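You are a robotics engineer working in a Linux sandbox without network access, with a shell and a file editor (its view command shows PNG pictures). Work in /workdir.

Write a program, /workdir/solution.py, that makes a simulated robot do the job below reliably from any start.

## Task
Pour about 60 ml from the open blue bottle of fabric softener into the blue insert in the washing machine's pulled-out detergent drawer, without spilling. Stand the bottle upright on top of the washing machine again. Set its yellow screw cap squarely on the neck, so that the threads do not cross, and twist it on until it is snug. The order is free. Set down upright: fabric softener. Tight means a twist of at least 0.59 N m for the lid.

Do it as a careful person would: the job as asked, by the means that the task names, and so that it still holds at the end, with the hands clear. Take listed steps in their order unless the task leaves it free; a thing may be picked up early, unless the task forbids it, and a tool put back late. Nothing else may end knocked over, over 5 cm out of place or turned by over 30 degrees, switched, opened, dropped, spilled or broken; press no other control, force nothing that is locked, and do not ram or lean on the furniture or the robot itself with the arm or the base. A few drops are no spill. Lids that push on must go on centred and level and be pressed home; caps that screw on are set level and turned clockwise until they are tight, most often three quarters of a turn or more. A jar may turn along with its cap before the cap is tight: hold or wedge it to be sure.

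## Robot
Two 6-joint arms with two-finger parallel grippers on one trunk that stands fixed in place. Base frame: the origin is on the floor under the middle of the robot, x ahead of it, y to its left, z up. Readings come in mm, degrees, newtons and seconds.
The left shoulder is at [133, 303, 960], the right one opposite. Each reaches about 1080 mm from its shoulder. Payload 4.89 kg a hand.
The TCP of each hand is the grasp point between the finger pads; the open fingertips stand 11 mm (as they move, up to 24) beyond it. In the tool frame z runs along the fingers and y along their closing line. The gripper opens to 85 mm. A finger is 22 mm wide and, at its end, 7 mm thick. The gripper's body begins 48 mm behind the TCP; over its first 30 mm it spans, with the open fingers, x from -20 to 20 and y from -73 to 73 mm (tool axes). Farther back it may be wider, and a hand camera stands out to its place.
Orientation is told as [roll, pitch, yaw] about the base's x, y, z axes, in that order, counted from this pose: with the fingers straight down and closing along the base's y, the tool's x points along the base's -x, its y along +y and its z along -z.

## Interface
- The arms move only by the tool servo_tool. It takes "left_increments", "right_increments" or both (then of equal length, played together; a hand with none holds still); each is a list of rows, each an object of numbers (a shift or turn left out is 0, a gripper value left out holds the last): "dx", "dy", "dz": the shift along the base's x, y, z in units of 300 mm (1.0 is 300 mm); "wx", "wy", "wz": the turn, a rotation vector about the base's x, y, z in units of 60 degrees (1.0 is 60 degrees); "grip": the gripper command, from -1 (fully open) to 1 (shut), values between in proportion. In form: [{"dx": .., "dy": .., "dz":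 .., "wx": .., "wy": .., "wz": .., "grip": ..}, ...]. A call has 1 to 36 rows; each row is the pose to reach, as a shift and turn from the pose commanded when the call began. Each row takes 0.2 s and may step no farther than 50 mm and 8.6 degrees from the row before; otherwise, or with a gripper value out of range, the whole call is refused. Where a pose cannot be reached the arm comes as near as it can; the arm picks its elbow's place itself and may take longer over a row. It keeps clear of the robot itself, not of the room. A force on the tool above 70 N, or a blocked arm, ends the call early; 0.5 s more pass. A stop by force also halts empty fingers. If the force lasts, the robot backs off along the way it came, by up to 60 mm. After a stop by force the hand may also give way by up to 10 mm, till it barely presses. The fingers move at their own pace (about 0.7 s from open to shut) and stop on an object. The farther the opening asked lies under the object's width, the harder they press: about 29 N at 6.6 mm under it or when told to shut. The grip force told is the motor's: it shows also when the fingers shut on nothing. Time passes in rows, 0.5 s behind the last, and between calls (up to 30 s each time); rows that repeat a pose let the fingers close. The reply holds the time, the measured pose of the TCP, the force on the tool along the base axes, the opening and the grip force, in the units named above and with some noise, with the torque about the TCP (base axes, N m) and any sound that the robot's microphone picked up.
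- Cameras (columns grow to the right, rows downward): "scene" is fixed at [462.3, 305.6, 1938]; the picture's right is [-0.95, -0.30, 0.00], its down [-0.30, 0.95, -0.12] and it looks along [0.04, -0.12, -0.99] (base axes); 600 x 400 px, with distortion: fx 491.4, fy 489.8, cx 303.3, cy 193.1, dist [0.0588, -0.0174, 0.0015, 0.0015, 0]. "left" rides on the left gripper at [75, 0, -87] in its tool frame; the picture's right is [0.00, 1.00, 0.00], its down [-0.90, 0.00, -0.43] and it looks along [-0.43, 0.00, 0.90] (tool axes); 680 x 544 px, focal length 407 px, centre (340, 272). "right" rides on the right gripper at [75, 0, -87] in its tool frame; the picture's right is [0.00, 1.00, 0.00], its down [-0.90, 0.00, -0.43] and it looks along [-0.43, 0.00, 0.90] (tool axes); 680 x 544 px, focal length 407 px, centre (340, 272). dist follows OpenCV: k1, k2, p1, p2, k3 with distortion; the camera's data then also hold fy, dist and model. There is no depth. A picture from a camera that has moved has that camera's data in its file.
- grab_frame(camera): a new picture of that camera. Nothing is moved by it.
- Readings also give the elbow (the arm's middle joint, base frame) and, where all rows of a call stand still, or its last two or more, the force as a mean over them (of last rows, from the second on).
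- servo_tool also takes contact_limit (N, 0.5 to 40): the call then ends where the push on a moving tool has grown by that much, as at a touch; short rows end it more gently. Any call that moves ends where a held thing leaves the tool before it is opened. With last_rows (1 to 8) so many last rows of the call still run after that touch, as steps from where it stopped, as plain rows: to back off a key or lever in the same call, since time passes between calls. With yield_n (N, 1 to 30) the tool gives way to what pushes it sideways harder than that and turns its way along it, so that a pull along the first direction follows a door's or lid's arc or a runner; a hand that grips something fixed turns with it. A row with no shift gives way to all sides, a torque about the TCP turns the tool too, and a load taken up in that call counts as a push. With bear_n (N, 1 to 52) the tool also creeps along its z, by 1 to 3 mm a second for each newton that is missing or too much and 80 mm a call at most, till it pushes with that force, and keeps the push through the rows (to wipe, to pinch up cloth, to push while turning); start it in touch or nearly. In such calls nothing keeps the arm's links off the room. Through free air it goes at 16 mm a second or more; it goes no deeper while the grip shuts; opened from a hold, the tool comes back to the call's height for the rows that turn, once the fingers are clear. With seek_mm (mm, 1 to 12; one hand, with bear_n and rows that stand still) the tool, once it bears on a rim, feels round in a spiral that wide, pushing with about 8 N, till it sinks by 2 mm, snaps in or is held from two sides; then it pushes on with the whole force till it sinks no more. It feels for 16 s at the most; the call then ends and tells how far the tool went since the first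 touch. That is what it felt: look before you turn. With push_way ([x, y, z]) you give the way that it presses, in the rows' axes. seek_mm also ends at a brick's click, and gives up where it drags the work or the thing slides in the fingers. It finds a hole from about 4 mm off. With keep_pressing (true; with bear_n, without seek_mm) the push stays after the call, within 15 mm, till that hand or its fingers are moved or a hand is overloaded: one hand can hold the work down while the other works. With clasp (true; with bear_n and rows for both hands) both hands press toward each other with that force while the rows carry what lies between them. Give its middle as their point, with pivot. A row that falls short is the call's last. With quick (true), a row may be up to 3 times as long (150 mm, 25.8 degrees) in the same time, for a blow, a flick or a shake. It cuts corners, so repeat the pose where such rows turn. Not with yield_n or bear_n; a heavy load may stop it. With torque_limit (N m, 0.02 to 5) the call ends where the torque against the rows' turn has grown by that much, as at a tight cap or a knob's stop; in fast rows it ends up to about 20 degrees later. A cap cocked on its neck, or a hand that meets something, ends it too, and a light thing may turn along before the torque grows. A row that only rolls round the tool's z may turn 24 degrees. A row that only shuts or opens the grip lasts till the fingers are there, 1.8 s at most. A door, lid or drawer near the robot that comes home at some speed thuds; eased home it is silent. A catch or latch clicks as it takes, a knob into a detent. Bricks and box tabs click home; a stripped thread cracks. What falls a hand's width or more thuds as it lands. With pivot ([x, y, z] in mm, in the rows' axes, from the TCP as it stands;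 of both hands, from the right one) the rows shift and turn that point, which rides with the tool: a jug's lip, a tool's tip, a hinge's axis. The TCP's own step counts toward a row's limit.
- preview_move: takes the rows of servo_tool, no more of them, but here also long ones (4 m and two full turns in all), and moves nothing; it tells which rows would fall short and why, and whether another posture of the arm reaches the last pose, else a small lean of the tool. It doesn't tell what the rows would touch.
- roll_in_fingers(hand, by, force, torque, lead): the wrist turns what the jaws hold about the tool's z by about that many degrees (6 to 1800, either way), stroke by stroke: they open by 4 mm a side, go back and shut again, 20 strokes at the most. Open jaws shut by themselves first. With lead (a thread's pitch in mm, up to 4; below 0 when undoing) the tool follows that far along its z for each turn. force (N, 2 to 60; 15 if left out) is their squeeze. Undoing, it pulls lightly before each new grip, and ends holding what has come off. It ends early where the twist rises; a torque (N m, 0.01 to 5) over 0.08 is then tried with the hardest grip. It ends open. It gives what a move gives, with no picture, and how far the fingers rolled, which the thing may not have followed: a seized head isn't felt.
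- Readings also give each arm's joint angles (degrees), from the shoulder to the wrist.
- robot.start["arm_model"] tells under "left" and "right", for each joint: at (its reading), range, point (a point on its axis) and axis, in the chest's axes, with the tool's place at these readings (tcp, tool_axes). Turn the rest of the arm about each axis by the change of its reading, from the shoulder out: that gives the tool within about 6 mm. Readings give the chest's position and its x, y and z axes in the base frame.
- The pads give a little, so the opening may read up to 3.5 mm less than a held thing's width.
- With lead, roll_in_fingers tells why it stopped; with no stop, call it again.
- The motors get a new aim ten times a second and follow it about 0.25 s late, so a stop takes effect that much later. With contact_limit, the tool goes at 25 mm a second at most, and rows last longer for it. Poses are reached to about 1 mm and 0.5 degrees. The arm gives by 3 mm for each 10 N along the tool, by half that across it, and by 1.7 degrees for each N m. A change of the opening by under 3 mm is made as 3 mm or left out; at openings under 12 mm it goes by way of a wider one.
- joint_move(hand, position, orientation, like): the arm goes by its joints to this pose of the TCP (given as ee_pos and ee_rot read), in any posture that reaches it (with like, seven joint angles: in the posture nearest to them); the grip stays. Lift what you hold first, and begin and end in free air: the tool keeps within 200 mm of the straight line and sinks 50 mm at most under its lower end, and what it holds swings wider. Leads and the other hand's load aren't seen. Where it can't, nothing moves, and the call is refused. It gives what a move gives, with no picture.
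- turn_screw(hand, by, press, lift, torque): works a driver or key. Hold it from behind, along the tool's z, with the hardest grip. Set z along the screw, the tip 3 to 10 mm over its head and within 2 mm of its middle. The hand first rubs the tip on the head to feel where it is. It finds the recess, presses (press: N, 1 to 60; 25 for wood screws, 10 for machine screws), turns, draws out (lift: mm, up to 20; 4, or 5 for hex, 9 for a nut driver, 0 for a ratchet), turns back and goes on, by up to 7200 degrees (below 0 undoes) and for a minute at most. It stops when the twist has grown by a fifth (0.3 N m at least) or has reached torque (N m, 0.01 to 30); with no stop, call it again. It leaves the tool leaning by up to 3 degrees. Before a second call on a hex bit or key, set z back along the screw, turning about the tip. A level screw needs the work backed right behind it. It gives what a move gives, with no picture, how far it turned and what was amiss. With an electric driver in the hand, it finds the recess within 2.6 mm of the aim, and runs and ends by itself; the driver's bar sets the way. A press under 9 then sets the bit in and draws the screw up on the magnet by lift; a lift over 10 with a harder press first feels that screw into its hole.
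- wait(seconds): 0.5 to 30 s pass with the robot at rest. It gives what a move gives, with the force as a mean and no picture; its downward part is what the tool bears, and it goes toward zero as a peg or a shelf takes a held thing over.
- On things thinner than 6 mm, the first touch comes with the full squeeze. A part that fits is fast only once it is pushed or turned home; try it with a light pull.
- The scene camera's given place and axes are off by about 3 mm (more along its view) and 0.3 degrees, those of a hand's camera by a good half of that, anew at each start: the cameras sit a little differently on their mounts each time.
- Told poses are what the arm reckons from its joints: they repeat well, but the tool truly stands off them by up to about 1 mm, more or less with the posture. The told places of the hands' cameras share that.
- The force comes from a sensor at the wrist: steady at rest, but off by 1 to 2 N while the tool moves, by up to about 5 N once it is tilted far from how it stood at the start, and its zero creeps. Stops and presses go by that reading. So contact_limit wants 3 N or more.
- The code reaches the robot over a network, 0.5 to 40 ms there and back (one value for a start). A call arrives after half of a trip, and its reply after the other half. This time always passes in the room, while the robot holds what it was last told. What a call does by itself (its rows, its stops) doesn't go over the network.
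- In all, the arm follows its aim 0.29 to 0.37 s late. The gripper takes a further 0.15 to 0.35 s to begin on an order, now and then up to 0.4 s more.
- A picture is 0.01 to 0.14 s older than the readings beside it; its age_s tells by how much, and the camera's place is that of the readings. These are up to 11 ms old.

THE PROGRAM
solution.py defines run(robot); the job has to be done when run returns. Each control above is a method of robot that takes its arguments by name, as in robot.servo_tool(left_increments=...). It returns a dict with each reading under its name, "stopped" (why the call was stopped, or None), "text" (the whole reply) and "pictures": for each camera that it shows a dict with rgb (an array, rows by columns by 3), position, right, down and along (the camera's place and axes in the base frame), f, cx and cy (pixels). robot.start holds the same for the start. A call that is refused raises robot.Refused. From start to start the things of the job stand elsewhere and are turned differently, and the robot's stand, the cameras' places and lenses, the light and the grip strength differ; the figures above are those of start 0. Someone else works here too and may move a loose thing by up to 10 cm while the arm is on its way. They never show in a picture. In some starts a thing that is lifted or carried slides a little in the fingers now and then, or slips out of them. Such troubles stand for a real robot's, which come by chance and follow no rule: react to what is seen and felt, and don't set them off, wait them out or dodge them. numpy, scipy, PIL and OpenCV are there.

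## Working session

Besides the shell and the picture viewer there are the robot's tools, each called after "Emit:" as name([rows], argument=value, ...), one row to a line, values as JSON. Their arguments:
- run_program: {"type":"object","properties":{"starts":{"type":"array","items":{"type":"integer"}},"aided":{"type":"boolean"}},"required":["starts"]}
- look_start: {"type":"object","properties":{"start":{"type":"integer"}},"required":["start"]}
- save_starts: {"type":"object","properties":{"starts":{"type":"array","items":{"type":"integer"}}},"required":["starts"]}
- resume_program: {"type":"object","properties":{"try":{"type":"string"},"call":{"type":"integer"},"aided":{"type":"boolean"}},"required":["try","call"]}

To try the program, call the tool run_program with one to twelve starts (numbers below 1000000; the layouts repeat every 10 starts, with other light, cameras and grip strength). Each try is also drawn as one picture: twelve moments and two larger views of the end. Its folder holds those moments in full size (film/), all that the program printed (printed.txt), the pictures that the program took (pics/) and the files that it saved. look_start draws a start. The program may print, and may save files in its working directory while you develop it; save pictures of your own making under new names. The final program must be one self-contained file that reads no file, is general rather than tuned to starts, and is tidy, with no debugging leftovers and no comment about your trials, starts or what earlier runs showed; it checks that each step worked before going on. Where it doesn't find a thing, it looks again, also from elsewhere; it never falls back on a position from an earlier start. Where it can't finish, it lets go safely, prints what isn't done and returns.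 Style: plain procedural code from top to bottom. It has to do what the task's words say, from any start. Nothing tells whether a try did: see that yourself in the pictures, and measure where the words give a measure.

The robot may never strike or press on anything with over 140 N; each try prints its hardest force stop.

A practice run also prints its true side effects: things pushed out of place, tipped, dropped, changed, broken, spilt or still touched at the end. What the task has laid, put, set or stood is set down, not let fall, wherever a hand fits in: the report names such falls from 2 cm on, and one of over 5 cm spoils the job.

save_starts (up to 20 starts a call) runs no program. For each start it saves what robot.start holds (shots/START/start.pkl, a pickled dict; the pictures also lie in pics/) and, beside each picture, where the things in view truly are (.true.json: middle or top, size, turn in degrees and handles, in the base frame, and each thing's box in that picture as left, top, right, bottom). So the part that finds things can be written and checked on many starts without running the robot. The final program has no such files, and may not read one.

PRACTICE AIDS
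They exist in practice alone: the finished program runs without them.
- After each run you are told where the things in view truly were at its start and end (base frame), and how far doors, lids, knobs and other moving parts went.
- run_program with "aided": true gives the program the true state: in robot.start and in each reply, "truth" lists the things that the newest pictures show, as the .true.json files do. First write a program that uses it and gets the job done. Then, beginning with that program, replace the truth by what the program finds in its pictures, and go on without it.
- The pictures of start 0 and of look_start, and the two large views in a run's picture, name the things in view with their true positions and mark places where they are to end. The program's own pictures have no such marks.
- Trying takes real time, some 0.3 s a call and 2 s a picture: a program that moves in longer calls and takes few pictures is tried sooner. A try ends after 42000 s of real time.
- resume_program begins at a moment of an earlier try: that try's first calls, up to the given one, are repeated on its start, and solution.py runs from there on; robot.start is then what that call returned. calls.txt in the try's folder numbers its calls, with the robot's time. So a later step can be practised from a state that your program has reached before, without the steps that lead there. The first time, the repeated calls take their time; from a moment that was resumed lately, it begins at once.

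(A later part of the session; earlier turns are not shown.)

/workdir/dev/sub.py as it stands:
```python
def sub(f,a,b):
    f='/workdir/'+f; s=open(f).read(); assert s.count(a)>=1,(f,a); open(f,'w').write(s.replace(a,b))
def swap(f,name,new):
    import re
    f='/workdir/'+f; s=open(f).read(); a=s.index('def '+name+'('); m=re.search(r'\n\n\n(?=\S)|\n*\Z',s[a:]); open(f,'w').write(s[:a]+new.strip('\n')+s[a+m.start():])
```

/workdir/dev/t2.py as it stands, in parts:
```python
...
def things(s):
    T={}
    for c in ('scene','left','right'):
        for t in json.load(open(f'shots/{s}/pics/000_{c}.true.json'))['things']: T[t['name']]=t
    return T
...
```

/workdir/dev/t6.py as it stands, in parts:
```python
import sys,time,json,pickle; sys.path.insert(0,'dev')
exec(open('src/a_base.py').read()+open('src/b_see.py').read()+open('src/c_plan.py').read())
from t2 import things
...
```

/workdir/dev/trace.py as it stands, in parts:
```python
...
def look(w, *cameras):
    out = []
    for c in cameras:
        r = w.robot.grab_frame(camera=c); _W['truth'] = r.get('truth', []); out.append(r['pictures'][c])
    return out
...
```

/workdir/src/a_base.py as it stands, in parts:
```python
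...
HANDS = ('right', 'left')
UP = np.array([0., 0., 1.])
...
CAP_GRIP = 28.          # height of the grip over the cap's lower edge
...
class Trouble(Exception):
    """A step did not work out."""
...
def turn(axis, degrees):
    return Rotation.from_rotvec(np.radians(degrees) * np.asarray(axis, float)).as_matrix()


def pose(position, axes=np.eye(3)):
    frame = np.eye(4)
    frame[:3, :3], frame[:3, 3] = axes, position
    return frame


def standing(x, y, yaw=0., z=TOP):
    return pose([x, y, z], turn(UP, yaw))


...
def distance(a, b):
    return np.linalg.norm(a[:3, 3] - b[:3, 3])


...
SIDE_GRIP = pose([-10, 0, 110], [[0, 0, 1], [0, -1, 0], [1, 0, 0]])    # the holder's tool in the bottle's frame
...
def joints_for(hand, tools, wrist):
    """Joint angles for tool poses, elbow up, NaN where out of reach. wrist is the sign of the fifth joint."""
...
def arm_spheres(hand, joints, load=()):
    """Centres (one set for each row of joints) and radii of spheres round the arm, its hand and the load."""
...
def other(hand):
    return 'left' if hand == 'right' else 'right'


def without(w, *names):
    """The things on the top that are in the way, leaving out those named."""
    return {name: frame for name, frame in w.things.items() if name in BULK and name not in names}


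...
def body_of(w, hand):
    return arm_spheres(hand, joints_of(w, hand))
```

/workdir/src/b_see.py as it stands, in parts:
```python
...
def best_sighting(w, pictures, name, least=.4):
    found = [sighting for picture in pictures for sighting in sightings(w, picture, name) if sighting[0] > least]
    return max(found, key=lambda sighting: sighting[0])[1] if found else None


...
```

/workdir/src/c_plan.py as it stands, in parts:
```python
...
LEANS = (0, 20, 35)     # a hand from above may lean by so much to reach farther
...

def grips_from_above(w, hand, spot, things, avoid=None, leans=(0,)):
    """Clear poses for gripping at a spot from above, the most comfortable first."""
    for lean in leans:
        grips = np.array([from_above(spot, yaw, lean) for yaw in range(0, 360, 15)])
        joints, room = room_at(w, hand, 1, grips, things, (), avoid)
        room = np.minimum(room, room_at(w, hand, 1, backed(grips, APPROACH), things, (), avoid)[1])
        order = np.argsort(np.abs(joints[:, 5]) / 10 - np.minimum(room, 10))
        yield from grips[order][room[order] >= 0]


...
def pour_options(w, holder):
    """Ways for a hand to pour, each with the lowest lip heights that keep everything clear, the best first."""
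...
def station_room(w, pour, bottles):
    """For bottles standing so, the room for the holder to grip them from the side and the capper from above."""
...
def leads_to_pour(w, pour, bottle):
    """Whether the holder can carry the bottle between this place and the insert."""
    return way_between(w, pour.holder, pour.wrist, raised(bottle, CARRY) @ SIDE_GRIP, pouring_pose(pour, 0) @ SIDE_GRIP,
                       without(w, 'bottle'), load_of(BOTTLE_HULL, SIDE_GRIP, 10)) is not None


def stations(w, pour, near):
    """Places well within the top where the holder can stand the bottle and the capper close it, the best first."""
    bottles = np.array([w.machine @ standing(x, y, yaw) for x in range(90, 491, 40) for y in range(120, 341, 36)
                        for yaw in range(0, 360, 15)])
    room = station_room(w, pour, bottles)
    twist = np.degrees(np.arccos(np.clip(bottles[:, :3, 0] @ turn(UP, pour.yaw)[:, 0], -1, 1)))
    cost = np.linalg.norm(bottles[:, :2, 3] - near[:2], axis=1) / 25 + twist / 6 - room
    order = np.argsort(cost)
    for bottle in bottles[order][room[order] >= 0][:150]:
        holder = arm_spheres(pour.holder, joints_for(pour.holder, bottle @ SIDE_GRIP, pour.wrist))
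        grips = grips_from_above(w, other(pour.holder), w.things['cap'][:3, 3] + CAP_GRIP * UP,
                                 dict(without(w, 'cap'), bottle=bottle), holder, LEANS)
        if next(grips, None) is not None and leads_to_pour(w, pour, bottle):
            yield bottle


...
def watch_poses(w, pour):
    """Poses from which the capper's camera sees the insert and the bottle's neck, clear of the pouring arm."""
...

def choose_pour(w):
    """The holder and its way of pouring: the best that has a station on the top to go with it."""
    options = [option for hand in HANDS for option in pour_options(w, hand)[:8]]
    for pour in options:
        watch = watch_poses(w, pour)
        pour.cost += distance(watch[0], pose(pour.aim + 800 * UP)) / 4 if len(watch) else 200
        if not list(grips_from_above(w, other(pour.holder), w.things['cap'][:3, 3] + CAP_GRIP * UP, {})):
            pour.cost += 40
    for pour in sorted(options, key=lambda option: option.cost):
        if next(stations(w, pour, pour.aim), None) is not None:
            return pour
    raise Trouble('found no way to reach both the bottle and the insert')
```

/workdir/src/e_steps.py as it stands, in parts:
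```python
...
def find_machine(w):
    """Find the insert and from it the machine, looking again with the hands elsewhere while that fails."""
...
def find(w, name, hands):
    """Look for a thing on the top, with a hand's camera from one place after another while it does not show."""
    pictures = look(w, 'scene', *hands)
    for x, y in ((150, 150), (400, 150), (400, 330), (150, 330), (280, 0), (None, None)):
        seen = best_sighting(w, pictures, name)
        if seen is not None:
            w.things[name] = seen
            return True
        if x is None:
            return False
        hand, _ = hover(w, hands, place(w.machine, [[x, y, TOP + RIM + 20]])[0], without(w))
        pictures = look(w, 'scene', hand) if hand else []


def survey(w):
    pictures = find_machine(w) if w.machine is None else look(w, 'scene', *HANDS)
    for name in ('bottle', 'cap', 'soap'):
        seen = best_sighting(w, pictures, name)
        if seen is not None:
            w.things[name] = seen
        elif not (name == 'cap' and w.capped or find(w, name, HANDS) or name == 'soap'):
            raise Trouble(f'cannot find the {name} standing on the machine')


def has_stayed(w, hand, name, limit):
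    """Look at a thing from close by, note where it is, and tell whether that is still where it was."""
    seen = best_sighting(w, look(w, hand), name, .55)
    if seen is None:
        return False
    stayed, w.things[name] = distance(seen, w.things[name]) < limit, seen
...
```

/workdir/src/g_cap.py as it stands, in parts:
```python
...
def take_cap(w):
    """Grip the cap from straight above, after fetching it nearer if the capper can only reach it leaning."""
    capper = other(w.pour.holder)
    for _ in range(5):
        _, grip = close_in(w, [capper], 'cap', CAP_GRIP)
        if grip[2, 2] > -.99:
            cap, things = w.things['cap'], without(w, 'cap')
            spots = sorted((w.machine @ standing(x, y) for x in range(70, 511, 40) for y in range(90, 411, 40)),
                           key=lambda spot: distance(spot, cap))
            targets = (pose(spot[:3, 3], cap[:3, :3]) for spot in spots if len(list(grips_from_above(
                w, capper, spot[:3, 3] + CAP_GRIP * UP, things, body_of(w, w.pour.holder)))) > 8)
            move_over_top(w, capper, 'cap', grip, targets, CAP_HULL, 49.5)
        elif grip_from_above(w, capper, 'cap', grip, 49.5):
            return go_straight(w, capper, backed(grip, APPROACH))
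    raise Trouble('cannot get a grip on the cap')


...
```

View /workdir/dev/a.png

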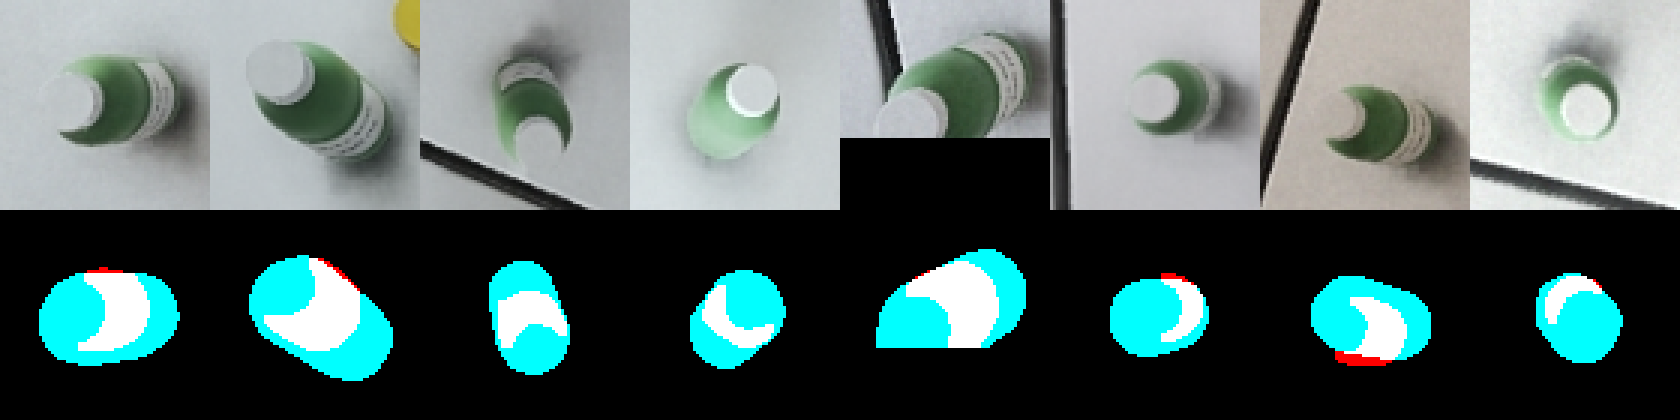

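```bash
cd /workdir; python - <<'E'
import sys; sys.path.insert(0,'dev')
from sub import *
swap('src/c_plan.py','stations','''
def stations(w, pour, near, reaches=((0,), LEANS)):
    """Places well within the top where the holder can stand the bottle and the capper close it, the best first."""
    bottles = np.array([w.machine @ standing(x, y, yaw) for x in range(90, 491, 40) for y in range(120, 341, 36)
                        for yaw in range(0, 360, 15)])
    room = station_room(w, pour, bottles)
    twist = np.degrees(np.arccos(np.clip(bottles[:, :3, 0] @ turn(UP, pour.yaw)[:, 0], -1, 1)))
    order = np.argsort(np.linalg.norm(bottles[:, :2, 3] - near[:2], axis=1) / 25 + twist / 6 - room)
    for leans in reaches:
        for bottle in bottles[order][room[order] >= 0][:100]:
            holder = arm_spheres(pour.holder, joints_for(pour.holder, bottle @ SIDE_GRIP, pour.wrist))
            grips = grips_from_above(w, other(pour.holder), w.things['cap'][:3, 3] + CAP_GRIP * UP,
                                     dict(without(w, 'cap'), bottle=bottle), holder, leans, least=3)
            if next(grips, None) is not None and leads_to_pour(w, pour, bottle):
                yield bottle
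''')
sub('src/c_plan.py',"avoid=None, leans=(0,)):","avoid=None, leans=(0,), least=0):")
sub('src/c_plan.py',"yield from grips[order][room[order] >= 0]","yield from grips[order][room[order] >= least]")
swap('src/c_plan.py','choose_pour','''
def choose_pour(w):
    """The holder and its way of pouring: the best that has a station on the top to go with it."""
    options = [option for hand in HANDS for option in pour_options(w, hand)[:8]]
    for pour in options:
        watch = watch_poses(w, pour)
        pour.cost += distance(watch[0], pose(pour.aim + 800 * UP)) / 4 if len(watch) else 200
    for leans in ((0,), LEANS):
        for pour in sorted(options, key=lambda option: option.cost):
            if next(stations(w, pour, pour.aim, [leans]), None) is not None:
                return pour
    raise Trouble('found no way to reach both the bottle and the insert')
''')
sub('src/g_cap.py',"""            targets = (pose(spot[:3, 3], cap[:3, :3]) for spot in spots if len(list(grips_from_above(
                w, capper, spot[:3, 3] + CAP_GRIP * UP, things, body_of(w, w.pour.holder)))) > 8)
""","""            free = (spot for spot in spots if list(grips_from_above(
                w, capper, spot[:3, 3] + CAP_GRIP * UP, things, body_of(w, w.pour.holder), least=10)))
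            targets = (pose(spot[:3, 3], turn(UP, yaw) @ cap[:3, :3]) for spot in free for yaw in (0, 40, -40))
""")
sub('src/e_steps.py',"        seen = best_sighting(w, pictures, name)\n        if seen is not None:\n            w.things[name] = seen\n            return True","        seen = best_sighting(w, pictures, name, .55)\n        if seen is not None:\n            w.things[name] = seen\n            return True")
swap('src/e_steps.py','survey','''
def survey(w):
    """Find the machine and what stands on it. The soap is only an obstacle, so a rough place will do for it."""
    pictures = find_machine(w) if w.machine is None else look(w, 'scene', *HANDS)
    for name in ('bottle', 'cap', 'soap'):
        for least in (.55, .4):
            seen = best_sighting(w, pictures, name, least)
            if seen is not None:
                w.things[name] = seen
            if seen is not None or least > .5 and find(w, name, HANDS):
                break
        else:
            if name != 'soap':
                raise Trouble(f'cannot find the {name} standing on the machine')
''')
E
export OMP_NUM_THREADS=1; (python dev/mock.py real 0 30 > /tmp/m1.txt 2>&1 &) ; python dev/mock.py fake 0 30 | cut -c1-330; sleep 15; cut -c1-330 /tmp/m1.txt
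```

```text
(0, (-247, -72, 0)) t 187 cpu 5 looks 11 ('right', 150, -1, 1, 876) station [135. 130.] -30 ml 0 worst (-0.0, 'right', 'servo', array([391., 197., 960.]), 184) ['shift bottle left'] 
(1, (-297, -72, 0)) t 187 cpu 4 looks 11 ('right', 150, -1, 1, 876) station [ 88. 128.] 150 ml 0 worst (-0.0, 'right', 'servo', array([394., 195., 960.]), 184) ['shift bottle left'] 
(2, (-347, -72, 0)) t 182 cpu 6 looks 11 ('right', 45, 1, -1, 868) station [129. 129.] 45 ml 0 worst (-0.0, 'right', 'servo', array([469., 194., 960.]), 178) ['shift bottle left', 'flip right'] 
(3, (-397, -72, 0)) t 185 cpu 6 looks 11 ('right', 45, 1, -1, 868) station [122. 125.] 45 ml 0 worst (-0.0, 'right', 'servo', array([512., 190., 960.]), 182) ['shift bottle left', 'flip right'] 
(4, (-447, -72, 0)) t 180 cpu 5 looks 11 ('right', 60, 1, -1, 876) station [128. 127.] 60 ml 0 worst (-0.0, 'right', 'servo', array([570., 190., 960.]), 176) ['shift bottle left', 'flip right'] 
(5, (-347, -172, 0)) t 184 cpu 5 looks 11 ('right', 30, 1, -1, 868) station [168. 123.] -150 ml 0 worst (-6.7, 'right', 'joint', array([ 398.,  228., 1250.]), 21) ['shift bottle left', 'flip right'] 
(6, (-250, -270, 45)) t 188 cpu 5 looks 11 ('left', -30, 1, -1, 876) station [213. 132.] 15 ml 0 worst (-0.0, 'left', 'servo', array([603., -38., 960.]), 184) ['shift bottle right', 'flip left'] 
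(7, (-197, -222, 45)) t 190 cpu 5 looks 11 ('left', -45, 1, -1, 868) station [250. 131.] -180 ml 0 worst (-8.3, 'left', 'servo', array([ 297., -119.,  985.]), 74) ['shift bottle right', 'flip left'] 
(8, (-150, -290, 45)) t 170 cpu 5 looks 9 ('right', 45, -1, -1, 868) station [ 86. 274.] 90 ml 0 worst (-3.6, 'left', 'servo', array([ 737., -117., 1003.]), 102) ['flip right'] 
(9, (100, -420, 90)) t 172 cpu 4 looks 11 ('left', 210, 1, 1, 868) station [ 92. 127.] 135 ml 0 worst (-0.0, 'left', 'servo', array([554.,  15., 960.]), 169) ['shift bottle right'] 
(10, (200, -470, 90)) t 177 cpu 4 looks 11 ('left', 210, 1, 1, 868) station [173. 129.] -30 ml 0 worst (-0.0, 'left', 'servo', array([604.,  35., 960.]), 174) ['shift bottle right'] 
(11, (300, -420, 90)) t 183 cpu 5 looks 11 ('left', 180, 1, 1, 876) station [212. 126.] -45 ml 0 worst (-0.0, 'left', 'servo', array([553.,  95., 960.]), 179) ['shift bottle right'] 
(12, (-247, -72, 0)) t 187 cpu 4 looks 12 ('right', 150, -1, 1, 868) station [127. 121.] -30 ml 0 worst (-0.0, 'right', 'servo', array([383., 188., 960.]), 184) ['shift bottle left'] 
(13, (-297, -72, 0)) t 186 cpu 4 looks 12 ('right', 150, -1, 1, 868) station [ 97. 126.] 150 ml 0 worst (-1.8, 'left', 'servo', array([ 429.,  413., 1159.]), 4) ['shift bottle left'] 
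(14, (-347, -72, 0)) t 183 cpu 6 looks 12 ('right', 60, 1, -1, 876) station [130. 128.] -120 ml 0 worst (-0.0, 'right', 'servo', array([473., 192., 960.]), 78) ['shift bottle left', 'flip right'] 
(15, (-397, -72, 0)) t 182 cpu 5 looks 12 ('right', 30, 1, -1, 876) station [124. 130.] 30 ml 0 worst (-0.0, 'right', 'servo', array([513., 197., 960.]), 178) ['shift bottle left', 'flip right'] 
(16, (-447, -72, 0)) t 202 cpu 12 looks 14 ('right', 45, -1, -1, 892) station [ 92. 125.] 45 ml 0 worst (-0.0, 'left', 'servo', array([879., 167., 878.]), 120) ['shift bottle left', 'flip right', 'shift cap left'] 
(17, (-347, -172, 0)) t 179 cpu 4 looks 12 ('right', 60, 1, -1, 868) station [127. 123.] 60 ml 0 worst (-0.0, 'right', 'servo', array([467., 286., 960.]), 73) ['shift bottle left', 'flip right'] 
(18, (-250, -270, 45)) t 169 cpu 5 looks 10 ('left', -30, 1, -1, 868) station [209. 128.] 15 ml 0 worst (-0.0, 'left', 'servo', array([597., -37., 960.]), 62) ['flip left'] 
(19, (-197, -222, 45)) t 179 cpu 6 looks 11 ('left', 270, 1, -1, 868) station [252. 124.] -15 ml 0 worst (0.0, 'left', 'servo', array([559., -65., 960.]), 71) ['flip left'] 
(20, (-150, -290, 45)) t 174 cpu 5 looks 11 ('right', 45, -1, -1, 868) station [ 86. 266.] 90 ml 0 worst (-1.0, 'left', 'servo', array([ 736., -116.,  933.]), 100) ['flip right'] 
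(21, (100, -420, 90)) t 176 cpu 4 looks 11 ('left', 210, 1, 1, 868) station [ 87. 122.] -45 ml 0 worst (0.0, 'right', 'servo', array([ 542.,  -27., 1104.]), 15) ['shift bottle right'] 
(22, (200, -470, 90)) t 189 cpu 5 looks 12 ('left', 210, 1, 1, 868) station [174. 131.] 150 ml 0 worst (-2.0, 'right', 'servo', array([ 502.,  -12., 1072.]), 110) ['shift bottle right'] 
(23, (300, -420, 90)) t 179 cpu 4 looks 12 ('left', 195, 1, 1, 876) station [214. 128.] -45 ml 0 worst (-1.8, 'right', 'servo', array([ 450.,   74., 1080.]), 99) ['shift bottle right'] 
(24, (-247, -72, 0)) t 191 cpu 4 looks 12 ('right', 150, -1, 1, 876) station [132. 121.] 150 ml 0 worst (-0.0, 'right', 'servo', array([388., 187., 960.]), 80) ['shift bottle left'] 
(25, (-297, -72, 0)) t 196 cpu 4 looks 12 ('right', 150, -1, 1, 868) station [ 94. 124.] 150 ml 0 worst (-0.0, 'right', 'servo', array([400., 191., 960.]), 192) ['shift bottle left'] 
(26, (-347, -72, 0)) t 191 cpu 6 looks 12 ('right', 30, 1, -1, 868) station [130. 125.] -150 ml 0 worst (-0.0, 'right', 'servo', array([467., 192., 960.]), 83) ['shift bottle left', 'flip right'] 
(27, (-397, -72, 0)) t 163 cpu 5 looks 10 ('right', 60, 1, -1, 868) station [129. 130.] 60 ml 0 worst (-0.0, 'right', 'servo', array([521., 194., 960.]), 159) ['flip right'] 
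(28, (-447, -72, 0)) t 204 cpu 12 looks 14 ('right', 45, -1, -1, 892) station [ 90. 121.] -135 ml 0 worst (-8.3, 'right', 'joint', array([ 601.,  242., 1250.]), 30) ['shift bottle left', 'flip right', 'shift cap left'] 
(29, (-347, -172, 0)) t 169 cpu 4 looks 10 ('right', 45, 1, -1, 868) station [131. 126.] 45 ml 0 worst (-0.0, 'right', 'servo', array([471., 291., 960.]), 165) ['flip right'] 
0 t 188 cpu 5 looks 11 ('right', 60, 1, -1, 868) station [135. 130.] -120 ml 0 worst (-0.0, 'left', 'servo', array([ 442.,  346., 1104.]), 16) ['shift bottle left', 'flip right'] 
1 t 164 cpu 6 looks 9 ('right', 45, 1, -1, 868) station [128. 128.] 45 ml 0 worst (-0.0, 'right', 'servo', array([468., 193., 960.]), 160) ['flip right'] 
2 t 183 cpu 10 looks 12 ('right', 30, 1, -1, 868) station [129. 129.] 30 ml 0 worst (-0.0, 'left', 'servo', array([816., 171., 878.]), 101) ['flip right', 'shift cap left'] 
3 t 185 cpu 5 looks 11 ('right', 45, 1, -1, 868) station [162. 125.] 45 ml 0 worst (-6.2, 'left', 'servo', array([ 244.,   98., 1050.]), 104) ['shift bottle left', 'flip right'] 
4 t 189 cpu 5 looks 11 ('right', 45, 1, -1, 868) station [128. 127.] 45 ml 0 worst (-0.0, 'right', 'servo', array([517., 192., 960.]), 186) ['shift bottle left', 'flip right'] 
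5 t 167 cpu 6 looks 10 ('right', 45, 1, -1, 868) station [128. 123.] 45 ml 0 worst (-0.0, 'right', 'servo', array([468., 188., 960.]), 164) ['flip right'] 
6 t 180 cpu 5 looks 11 ('right', 15, 1, -1, 876) station [133. 132.] 30 ml 0 worst (-4.4, 'right', 'joint', array([ 452.,  172., 1250.]), 23) ['shift bottle left', 'flip right'] 
7 t 190 cpu 6 looks 11 ('left', -45, 1, -1, 876) station [250. 131.] -180 ml 0 worst (-8.3, 'left', 'servo', array([ 302., -109.,  985.]), 74) ['shift bottle right', 'flip left'] 
8 t 187 cpu 5 looks 11 ('right', 150, -1, 1, 884) station [ 86. 130.] 150 ml 0 worst (-2.2, 'right', 'servo', array([399.,  -1., 985.]), 67) ['shift bottle left'] 
9 t 186 cpu 6 looks 11 ('right', 30, 1, -1, 868) station [132. 127.] 30 ml 0 worst (-9.4, 'left', 'servo', array([ 441.,  423., 1276.]), 1) ['shift bottle left', 'flip right'] 
10 t 188 cpu 5 looks 11 ('right', 30, 1, -1, 868) station [133. 129.] 30 ml 0 worst (-1.2, 'right', 'joint', array([ 385.,  248., 1250.]), 28) ['shift bottle left', 'flip right'] 
11 t 164 cpu 5 looks 9 ('right', 45, 1, -1, 868) station [132. 126.] 45 ml 0 worst (-0.0, 'right', 'servo', array([472., 191., 960.]), 161) ['flip right'] 
12 t 184 cpu 11 looks 12 ('right', 60, 1, -1, 876) station [127. 121.] 60 ml 0 worst (-0.0, 'right', 'servo', array([469., 183., 960.]), 61) ['flip right', 'shift cap left'] 
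13 t 184 cpu 6 looks 11 ('right', 45, 1, -1, 868) station [137. 126.] 45 ml 0 worst (-0.0, 'right', 'servo', array([527., 191., 960.]), 181) ['shift bottle left', 'flip right'] 
14 t 189 cpu 6 looks 11 ('right', 45, 1, -1, 868) station [130. 128.] 45 ml 0 worst (0.0, 'left', 'servo', array([ 527.,  308., 1104.]), 16) ['shift bottle left', 'flip right'] 
15 t 167 cpu 6 looks 10 ('right', 45, 1, -1, 868) station [124. 130.] 45 ml 0 worst (-0.0, 'right', 'servo', array([464., 195., 960.]), 164) ['flip right'] 
16 t 183 cpu 6 looks 11 ('right', 45, -1, -1, 892) station [ 92. 125.] 45 ml 0 worst (-0.0, 'right', 'servo', array([482., 189., 960.]), 180) ['shift bottle left', 'flip right'] 
17 t 191 cpu 6 looks 11 ('left', 270, 1, -1, 868) station [247. 123.] 165 ml 0 worst (-0.0, 'left', 'servo', array([553., -61., 960.]), 187) ['shift bottle right', 'flip left'] 
18 t 188 cpu 5 looks 11 ('right', 150, -1, 1, 884) station [ 89. 128.] -30 ml 0 worst (-0.0, 'right', 'servo', array([394., 195., 960.]), 184) ['shift bottle left'] 
19 t 185 cpu 5 looks 11 ('right', 45, 1, -1, 868) station [132. 124.] 45 ml 0 worst (0.0, 'left', 'servo', array([ 519.,  340., 1104.]), 14) ['shift bottle left', 'flip right'] 
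20 t 185 cpu 5 looks 12 ('right', 60, 1, -1, 868) station [126. 122.] 60 ml 0 worst (0.0, 'left', 'servo', array([ 433.,  338., 1104.]), 17) ['shift bottle left', 'flip right'] 
21 t 166 cpu 5 looks 10 ('right', 45, 1, -1, 868) station [127. 122.] 45 ml 0 worst (-0.0, 'right', 'servo', array([467., 187., 960.]), 61) ['flip right'] 
22 t 190 cpu 10 looks 13 ('right', 30, 1, -1, 868) station [134. 131.] 30 ml 0 worst (-0.0, 'left', 'servo', array([821., 173., 878.]), 107) ['flip right', 'shift cap left'] 
23 t 189 cpu 6 looks 12 ('right', 45, 1, -1, 868) station [134. 128.] 45 ml 0 worst (-0.0, 'right', 'servo', array([524., 193., 960.]), 185) ['shift bottle left', 'flip right'] 
24 t 186 cpu 5 looks 11 ('right', 30, 1, -1, 868) station [132. 121.] -150 ml 0 worst (-2.1, 'right', 'joint', array([ 412.,  199., 1250.]), 24) ['shift bottle left', 'flip right'] 
25 t 185 cpu 6 looks 12 ('right', 45, 1, -1, 868) station [134. 124.] 45 ml 0 worst (0.0, 'left', 'servo', array([ 561.,  196., 1104.]), 16) ['shift bottle left', 'flip right'] 
```

```bash
cd /workdir && ls && cat build.sh && wc -l src/* && cat src/a_base.py
```

```text
build.sh
dev
pics
runs
shots
solution.py
src
start0
#!/bin/bash
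cd /workdir; cat src/[a-h]_*.py "$@" > solution.py; python -m pyflakes solution.py 2>/dev/null; python -c "import ast;ast.parse(open('solution.py').read())"; wc -l solution.py
  264 src/a_base.py
  161 src/b_see.py
  153 src/c_plan.py
  122 src/d_move.py
  205 src/e_steps.py
   61 src/f_pour.py
   97 src/g_cap.py
   15 src/h_run.py
 1078 total
"""Pour fabric softener into the washing machine's drawer, stand the bottle back and screw its cap on.

One hand (the holder) grips the bottle from the side, pours by rolling and steadies the bottle afterwards.
The other (the capper) works from above: it watches, turns the bottle by its neck if need be, and fits the cap.
Units are mm, degrees, N and s. Poses are 4 x 4 matrices in the base frame; `w` holds what is known of the world.
"""
import warnings
from types import SimpleNamespace

import cv2
import numpy as np
from scipy.optimize import least_squares
from scipy.spatial.transform import Rotation

warnings.filterwarnings('ignore', 'Gimbal lock')     # a level hand has many equal sets of Euler angles

HANDS = ('right', 'left')
UP = np.array([0., 0., 1.])

DOSE = 60.              # ml
TWIST = 0.78            # N m, safely above the 0.59 that counts as tight
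TOP = 850.              # height of the washing machine's top
INSERT_FOOT = 741.      # height of the drawer's floor
MOUTH = 232.            # heights over the bottle's foot: the mouth as it shows in pictures,
RIM = 263.              # the rim that the cap meets and the liquid runs over,
NECK_GRIP = 254.        # and where the neck is gripped from above
CAP_GRIP = 28.          # height of the grip over the cap's lower edge
CAP_SEAT = 29.          # how far the cap sinks over the neck before the thread takes it

# Boxes in the machine's frame: origin under its front left corner, x along the front, y toward the wall.
FURNITURE = np.array([[[0, 0, 0], [1200, 500, TOP]],               # washing machine and dryer
                      [[197, -50, 0], [1200, 0, 815]],             # their dials and doors
                      [[15, -200, 0], [197, -148, 817]],           # the drawer's front and handle
                      [[-3000, -3000, 0], [3000, 3000, 797]],      # the drawer and all else that is low
                      [[-3000, 500, 0], [3000, 3000, 3000]]])      # the wall
MAST = np.array([[-115, -35, 0], [-45, 35, 2000]])                 # on the robot's trunk, in the base frame
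# Upright cylinders (x, radius, height) that enclose each loose thing with room to spare.
BULK = {'bottle': [(-23, 42, 215), (23, 42, 215), (0, 28, RIM + 3)], 'cap': [(0, 35, 40)],
        'soap': [(0, 39, 140), (0, 28, 186)]}


class Trouble(Exception):
    """A step did not work out."""


# ---------------------------------------------------------------- geometry

def turn(axis, degrees):
    return Rotation.from_rotvec(np.radians(degrees) * np.asarray(axis, float)).as_matrix()


def pose(position, axes=np.eye(3)):
    frame = np.eye(4)
    frame[:3, :3], frame[:3, 3] = axes, position
    return frame


def standing(x, y, yaw=0., z=TOP):
    return pose([x, y, z], turn(UP, yaw))


def yaw_of(frame):
    return np.degrees(np.arctan2(frame[1, 0], frame[0, 0]))


def place(frames, points):
    """Points given in each of the frames, in the frames' parent."""
    return np.asarray(points, float) @ np.swapaxes(frames[..., :3, :3], -1, -2) + frames[..., None, :3, 3]


def raised(frame, height):
    return pose(height * UP) @ frame


def backed(tool, distance):
    """The tool's pose drawn back along its fingers."""
    return tool @ pose([0, 0, -distance])


def from_above(position, yaw, lean=0.):
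    """A pose with the fingers down, leaning toward the yaw that the hand's camera faces."""
    return pose(position, turn(UP, yaw) @ turn([0, 1, 0], 180 - lean))


def difference(a, b):
    """Shift and rotation vector that lead from pose a to pose b."""
    return b[:3, 3] - a[:3, 3], np.degrees(Rotation.from_matrix(b[:3, :3] @ a[:3, :3].T).as_rotvec())


def distance(a, b):
    return np.linalg.norm(a[:3, 3] - b[:3, 3])


def between(a, b, parts):
    """Poses at these parts of the straight way from a to b."""
    shift, rotation = difference(a, b)
    frames = np.tile(a, (len(parts), 1, 1))
    frames[:, :3, :3] = turn(np.outer(parts, rotation), 1) @ a[:3, :3]
    frames[:, :3, 3] += np.outer(parts, shift)
    return frames


def eased(steps):
    """Parts of a way, from rest to rest, none of which is longer than the steps-th part."""
    count = int(np.pi / 2 * steps) + 1
    return (1 - np.cos(np.pi * np.arange(1, count + 1) / count)) / 2


def route(*poses, step=45.):
    """Poses on straight lines through the given ones, at most step mm and a sixth as many degrees apart."""
    legs = []
    for a, b in zip(poses, poses[1:]):
        shift, rotation = np.linalg.norm(difference(a, b), axis=1)
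        legs.append(between(a, b, eased(max(shift, 6 * rotation) / step)))
    return np.concatenate(legs)


def rings(sections, squareness=1., count=24):
    """Points on level ovals, each given as (height, half length, half width)."""
    angle = np.linspace(0, 2 * np.pi, count, endpoint=False)
    x, y = (np.sign(v) * np.abs(v) ** (1 / squareness) for v in (np.cos(angle), np.sin(angle)))
    return np.vstack([np.column_stack([a * x, b * y, np.full(count, z)]) for z, a, b in sections])


SIDE_GRIP = pose([-10, 0, 110], [[0, 0, 1], [0, -1, 0], [1, 0, 0]])    # the holder's tool in the bottle's frame
BOTTLE_HULL = rings([(0, 56, 33), (70, 56, 33), (135, 56, 33), (195, 56, 33), (230, 23, 23), (RIM, 23, 23)], 1.3, 12)
CAP_HULL = rings([(0, 25, 25)], count=8)


# ---------------------------------------------------------------- the arms

SHOULDER = np.array([60., -420., 960.])     # of the right arm; the left arm is its mirror image
UPPER_ARM, FOREARM, WRIST_SIDE, WRIST_LINK, HAND_LENGTH = 425., 392., 134., 100., 242.
JOINT_LIMITS = np.array([[-165, -90, 20, -60, 22, -170], [165, 105, 146, 265, 135, 170]])
# Spheres (x, y, z, radius) round the gripper and its camera, in the tool's frame.
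HAND_SPHERES = np.array([[0, 0, -95, 46], [85, 0, -100, 34], [-50, 0, -75, 28], [0, 48, -40, 28], [0, -48, -40, 28],
                         [0, 44, 2, 15], [0, -44, 2, 15]], float)
TRUNK_END, FOREARM_END, WRIST_END = 7, 12, 17       # where these parts end in the list of an arm's spheres


def mirror(hand):
    return np.array([1., 1. if hand == 'right' else -1., 1.])


def dot(a, b):
    return (a * b).sum(-1)


def joints_for(hand, tools, wrist):
    """Joint angles for tool poses, elbow up, NaN where out of reach. wrist is the sign of the fifth joint."""
    tools = np.asarray(tools).reshape(-1, 4, 4)
    x, z, tcp = (tools[:, :3, k] * mirror(hand) for k in (0, 2, 3))
    centre = tcp - HAND_LENGTH * z - SHOULDER
    with np.errstate(invalid='ignore', divide='ignore'):
        pan = np.arctan2(centre[:, 1], centre[:, 0]) - np.arcsin(WRIST_SIDE / np.hypot(centre[:, 0], centre[:, 1]))
        out = np.column_stack([np.cos(pan), np.sin(pan), 0 * pan])
        side = np.cross(UP, out)
        bend = wrist * np.arccos(dot(z, side))
        link = np.cross(z, side) / np.sin(bend)[:, None]
        end = centre - WRIST_LINK * link
        far, high = dot(end, out), end[:, 2]
        elbow = np.arccos((far ** 2 + high ** 2 - UPPER_ARM ** 2 - FOREARM ** 2) / (2 * UPPER_ARM * FOREARM))
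        lift = np.arctan2(far, high) - np.arctan2(FOREARM * np.sin(elbow), UPPER_ARM + FOREARM * np.cos(elbow))
        nod = (lift + elbow - np.arctan2(-link[:, 2], dot(link, out)) + 1.3) % (2 * np.pi) - 1.3
        roll = np.arctan2(-dot(x, np.cross(z, link)), -dot(x, link))
    return np.degrees(np.column_stack([pan, lift, elbow, nod, bend, roll]))


def arm_spheres(hand, joints, load=()):
    """Centres (one set for each row of joints) and radii of spheres round the arm, its hand and the load."""
    pan, lift, elbow, nod, bend, roll = np.radians(np.atleast_2d(joints)).T[:, :, None]
    out = np.hstack([np.cos(pan), np.sin(pan), 0 * pan])
    side = np.cross(UP, out)
    upper, fore, link, across = (out * np.sin(a) + UP * np.cos(a) for a in
                                 (lift, lift + elbow, lift + elbow - nod + np.pi / 2, lift + elbow - nod + np.pi))
    z = across * np.sin(bend) + side * np.cos(bend)
    x = -link * np.cos(roll) - np.cross(z, link) * np.sin(roll)
    knee = SHOULDER + UPPER_ARM * upper
    end = knee + FOREARM * fore
    centre = end + WRIST_SIDE * side + WRIST_LINK * link
    spheres = [(SHOULDER + 0 * z, 90), (SHOULDER - 100 * UP + 0 * z, 90)]
    spheres += [(SHOULDER + 138 * side + t * UPPER_ARM * upper, 78) for t in (0, .25, .5, .75, 1)]
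    spheres += [(knee + 7 * side + t * FOREARM * fore, r) for t, r in ((0, 75), (.2, 60), (.4, 60), (.6, 60), (.8, 60))]
    spheres += [(end - 5 * side, 65), (end + WRIST_SIDE * side - 12 * link, 65), (centre - 12 * z, 63),
                (centre + 50 * z, 55), (centre + 100 * z, 55)]
    x, z, tcp = x * mirror(hand), z * mirror(hand), (centre + HAND_LENGTH * z) * mirror(hand)
    carried = np.vstack([HAND_SPHERES, *load])
    centres = np.concatenate([np.stack([c for c, _ in spheres], 1) * mirror(hand),
                              tcp[:, None] + carried[:, :3] @ np.stack([x, np.cross(z, x), z], 1)], 1)
    return centres, np.r_[[r for _, r in spheres], carried[:, 3]]


def load_of(hull, grip, margin):
    """Spheres round a held thing, in the tool's frame. grip is the tool's pose in the thing's frame."""
    return [np.column_stack([place(np.linalg.inv(grip), hull), np.full(len(hull), margin)])]


def sphere_gap(a, b):
    """Least gap between two sets of spheres, for each row of the first."""
    square = dot(a[0], a[0])[:, :, None] + dot(b[0], b[0])[:, None] - 2 * a[0] @ np.swapaxes(b[0], 1, 2)
    return (np.sqrt(np.abs(square)) - a[1][:, None] - b[1]).min((1, 2))


def box_gap(points, box):
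    beyond = np.maximum(box[0] - points, points - box[1])
    return np.linalg.norm(np.maximum(beyond, 0), axis=-1) + np.minimum(beyond.max(-1), 0)


def room_round(w, hand, joints, things, load=()):
    """For each row of joints, the room that the arm keeps from the furniture, the things and itself."""
    centres, radii = arm_spheres(hand, joints, load)
    local = place(np.linalg.inv(w.machine), centres)
    gaps = [box_gap(local, box) for box in FURNITURE] + [box_gap(centres, MAST)]
    for name, frame in things.items():
        for x, radius, height in BULK[name]:
            offset = centres - place(frame, [[x, 0, 0]])
            aside, above = np.hypot(offset[..., 0], offset[..., 1]) - radius, offset[..., 2] - height
            gaps.append(np.hypot(np.maximum(aside, 0), np.maximum(above, 0)))
    room = (np.min(gaps, 0) - radii)[:, TRUNK_END - 3:].min(1)
    for near, far in ((TRUNK_END, FOREARM_END), (FOREARM_END, WRIST_END)):
        room = np.minimum(room, sphere_gap((centres[:, :near], radii[:near]), (centres[:, far:], radii[far:])))
    return room


def clearance(w, hand, joints, things, load=()):
    """The room round the arm or its distance from joint limits and singular postures, whichever is less."""
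    angles = np.array(joints)
    angles[:, 4] = np.abs(angles[:, 4])
    slack = 3 * np.minimum(angles - JOINT_LIMITS[0], JOINT_LIMITS[1] - angles).min(1)
    return np.nan_to_num(np.minimum(room_round(w, hand, joints, things, load), slack), nan=-1000.)


def swept(hand, joints, load=()):
    """All the spheres that an arm passes through, as one set."""
    centres, radii = arm_spheres(hand, joints, load)
    return centres.reshape(1, -1, 3), np.tile(radii, len(centres))


def other(hand):
    return 'left' if hand == 'right' else 'right'


def without(w, *names):
    """The things on the top that are in the way, leaving out those named."""
    return {name: frame for name, frame in w.things.items() if name in BULK and name not in names}


def tool_of(w, hand):
    axes = Rotation.from_euler('xyz', w.reply[hand + '_ee_rot'], degrees=True).as_matrix()
    return pose(w.reply[hand + '_ee_pos'], axes @ np.diag([-1., 1., -1.]))


def joints_of(w, hand):
    return np.delete(w.reply[hand + '_joint angles'], 2)[None]


def wrist_of(w, hand):
    return np.sign(joints_of(w, hand)[0, 4])


def body_of(w, hand):
    return arm_spheres(hand, joints_of(w, hand))
```

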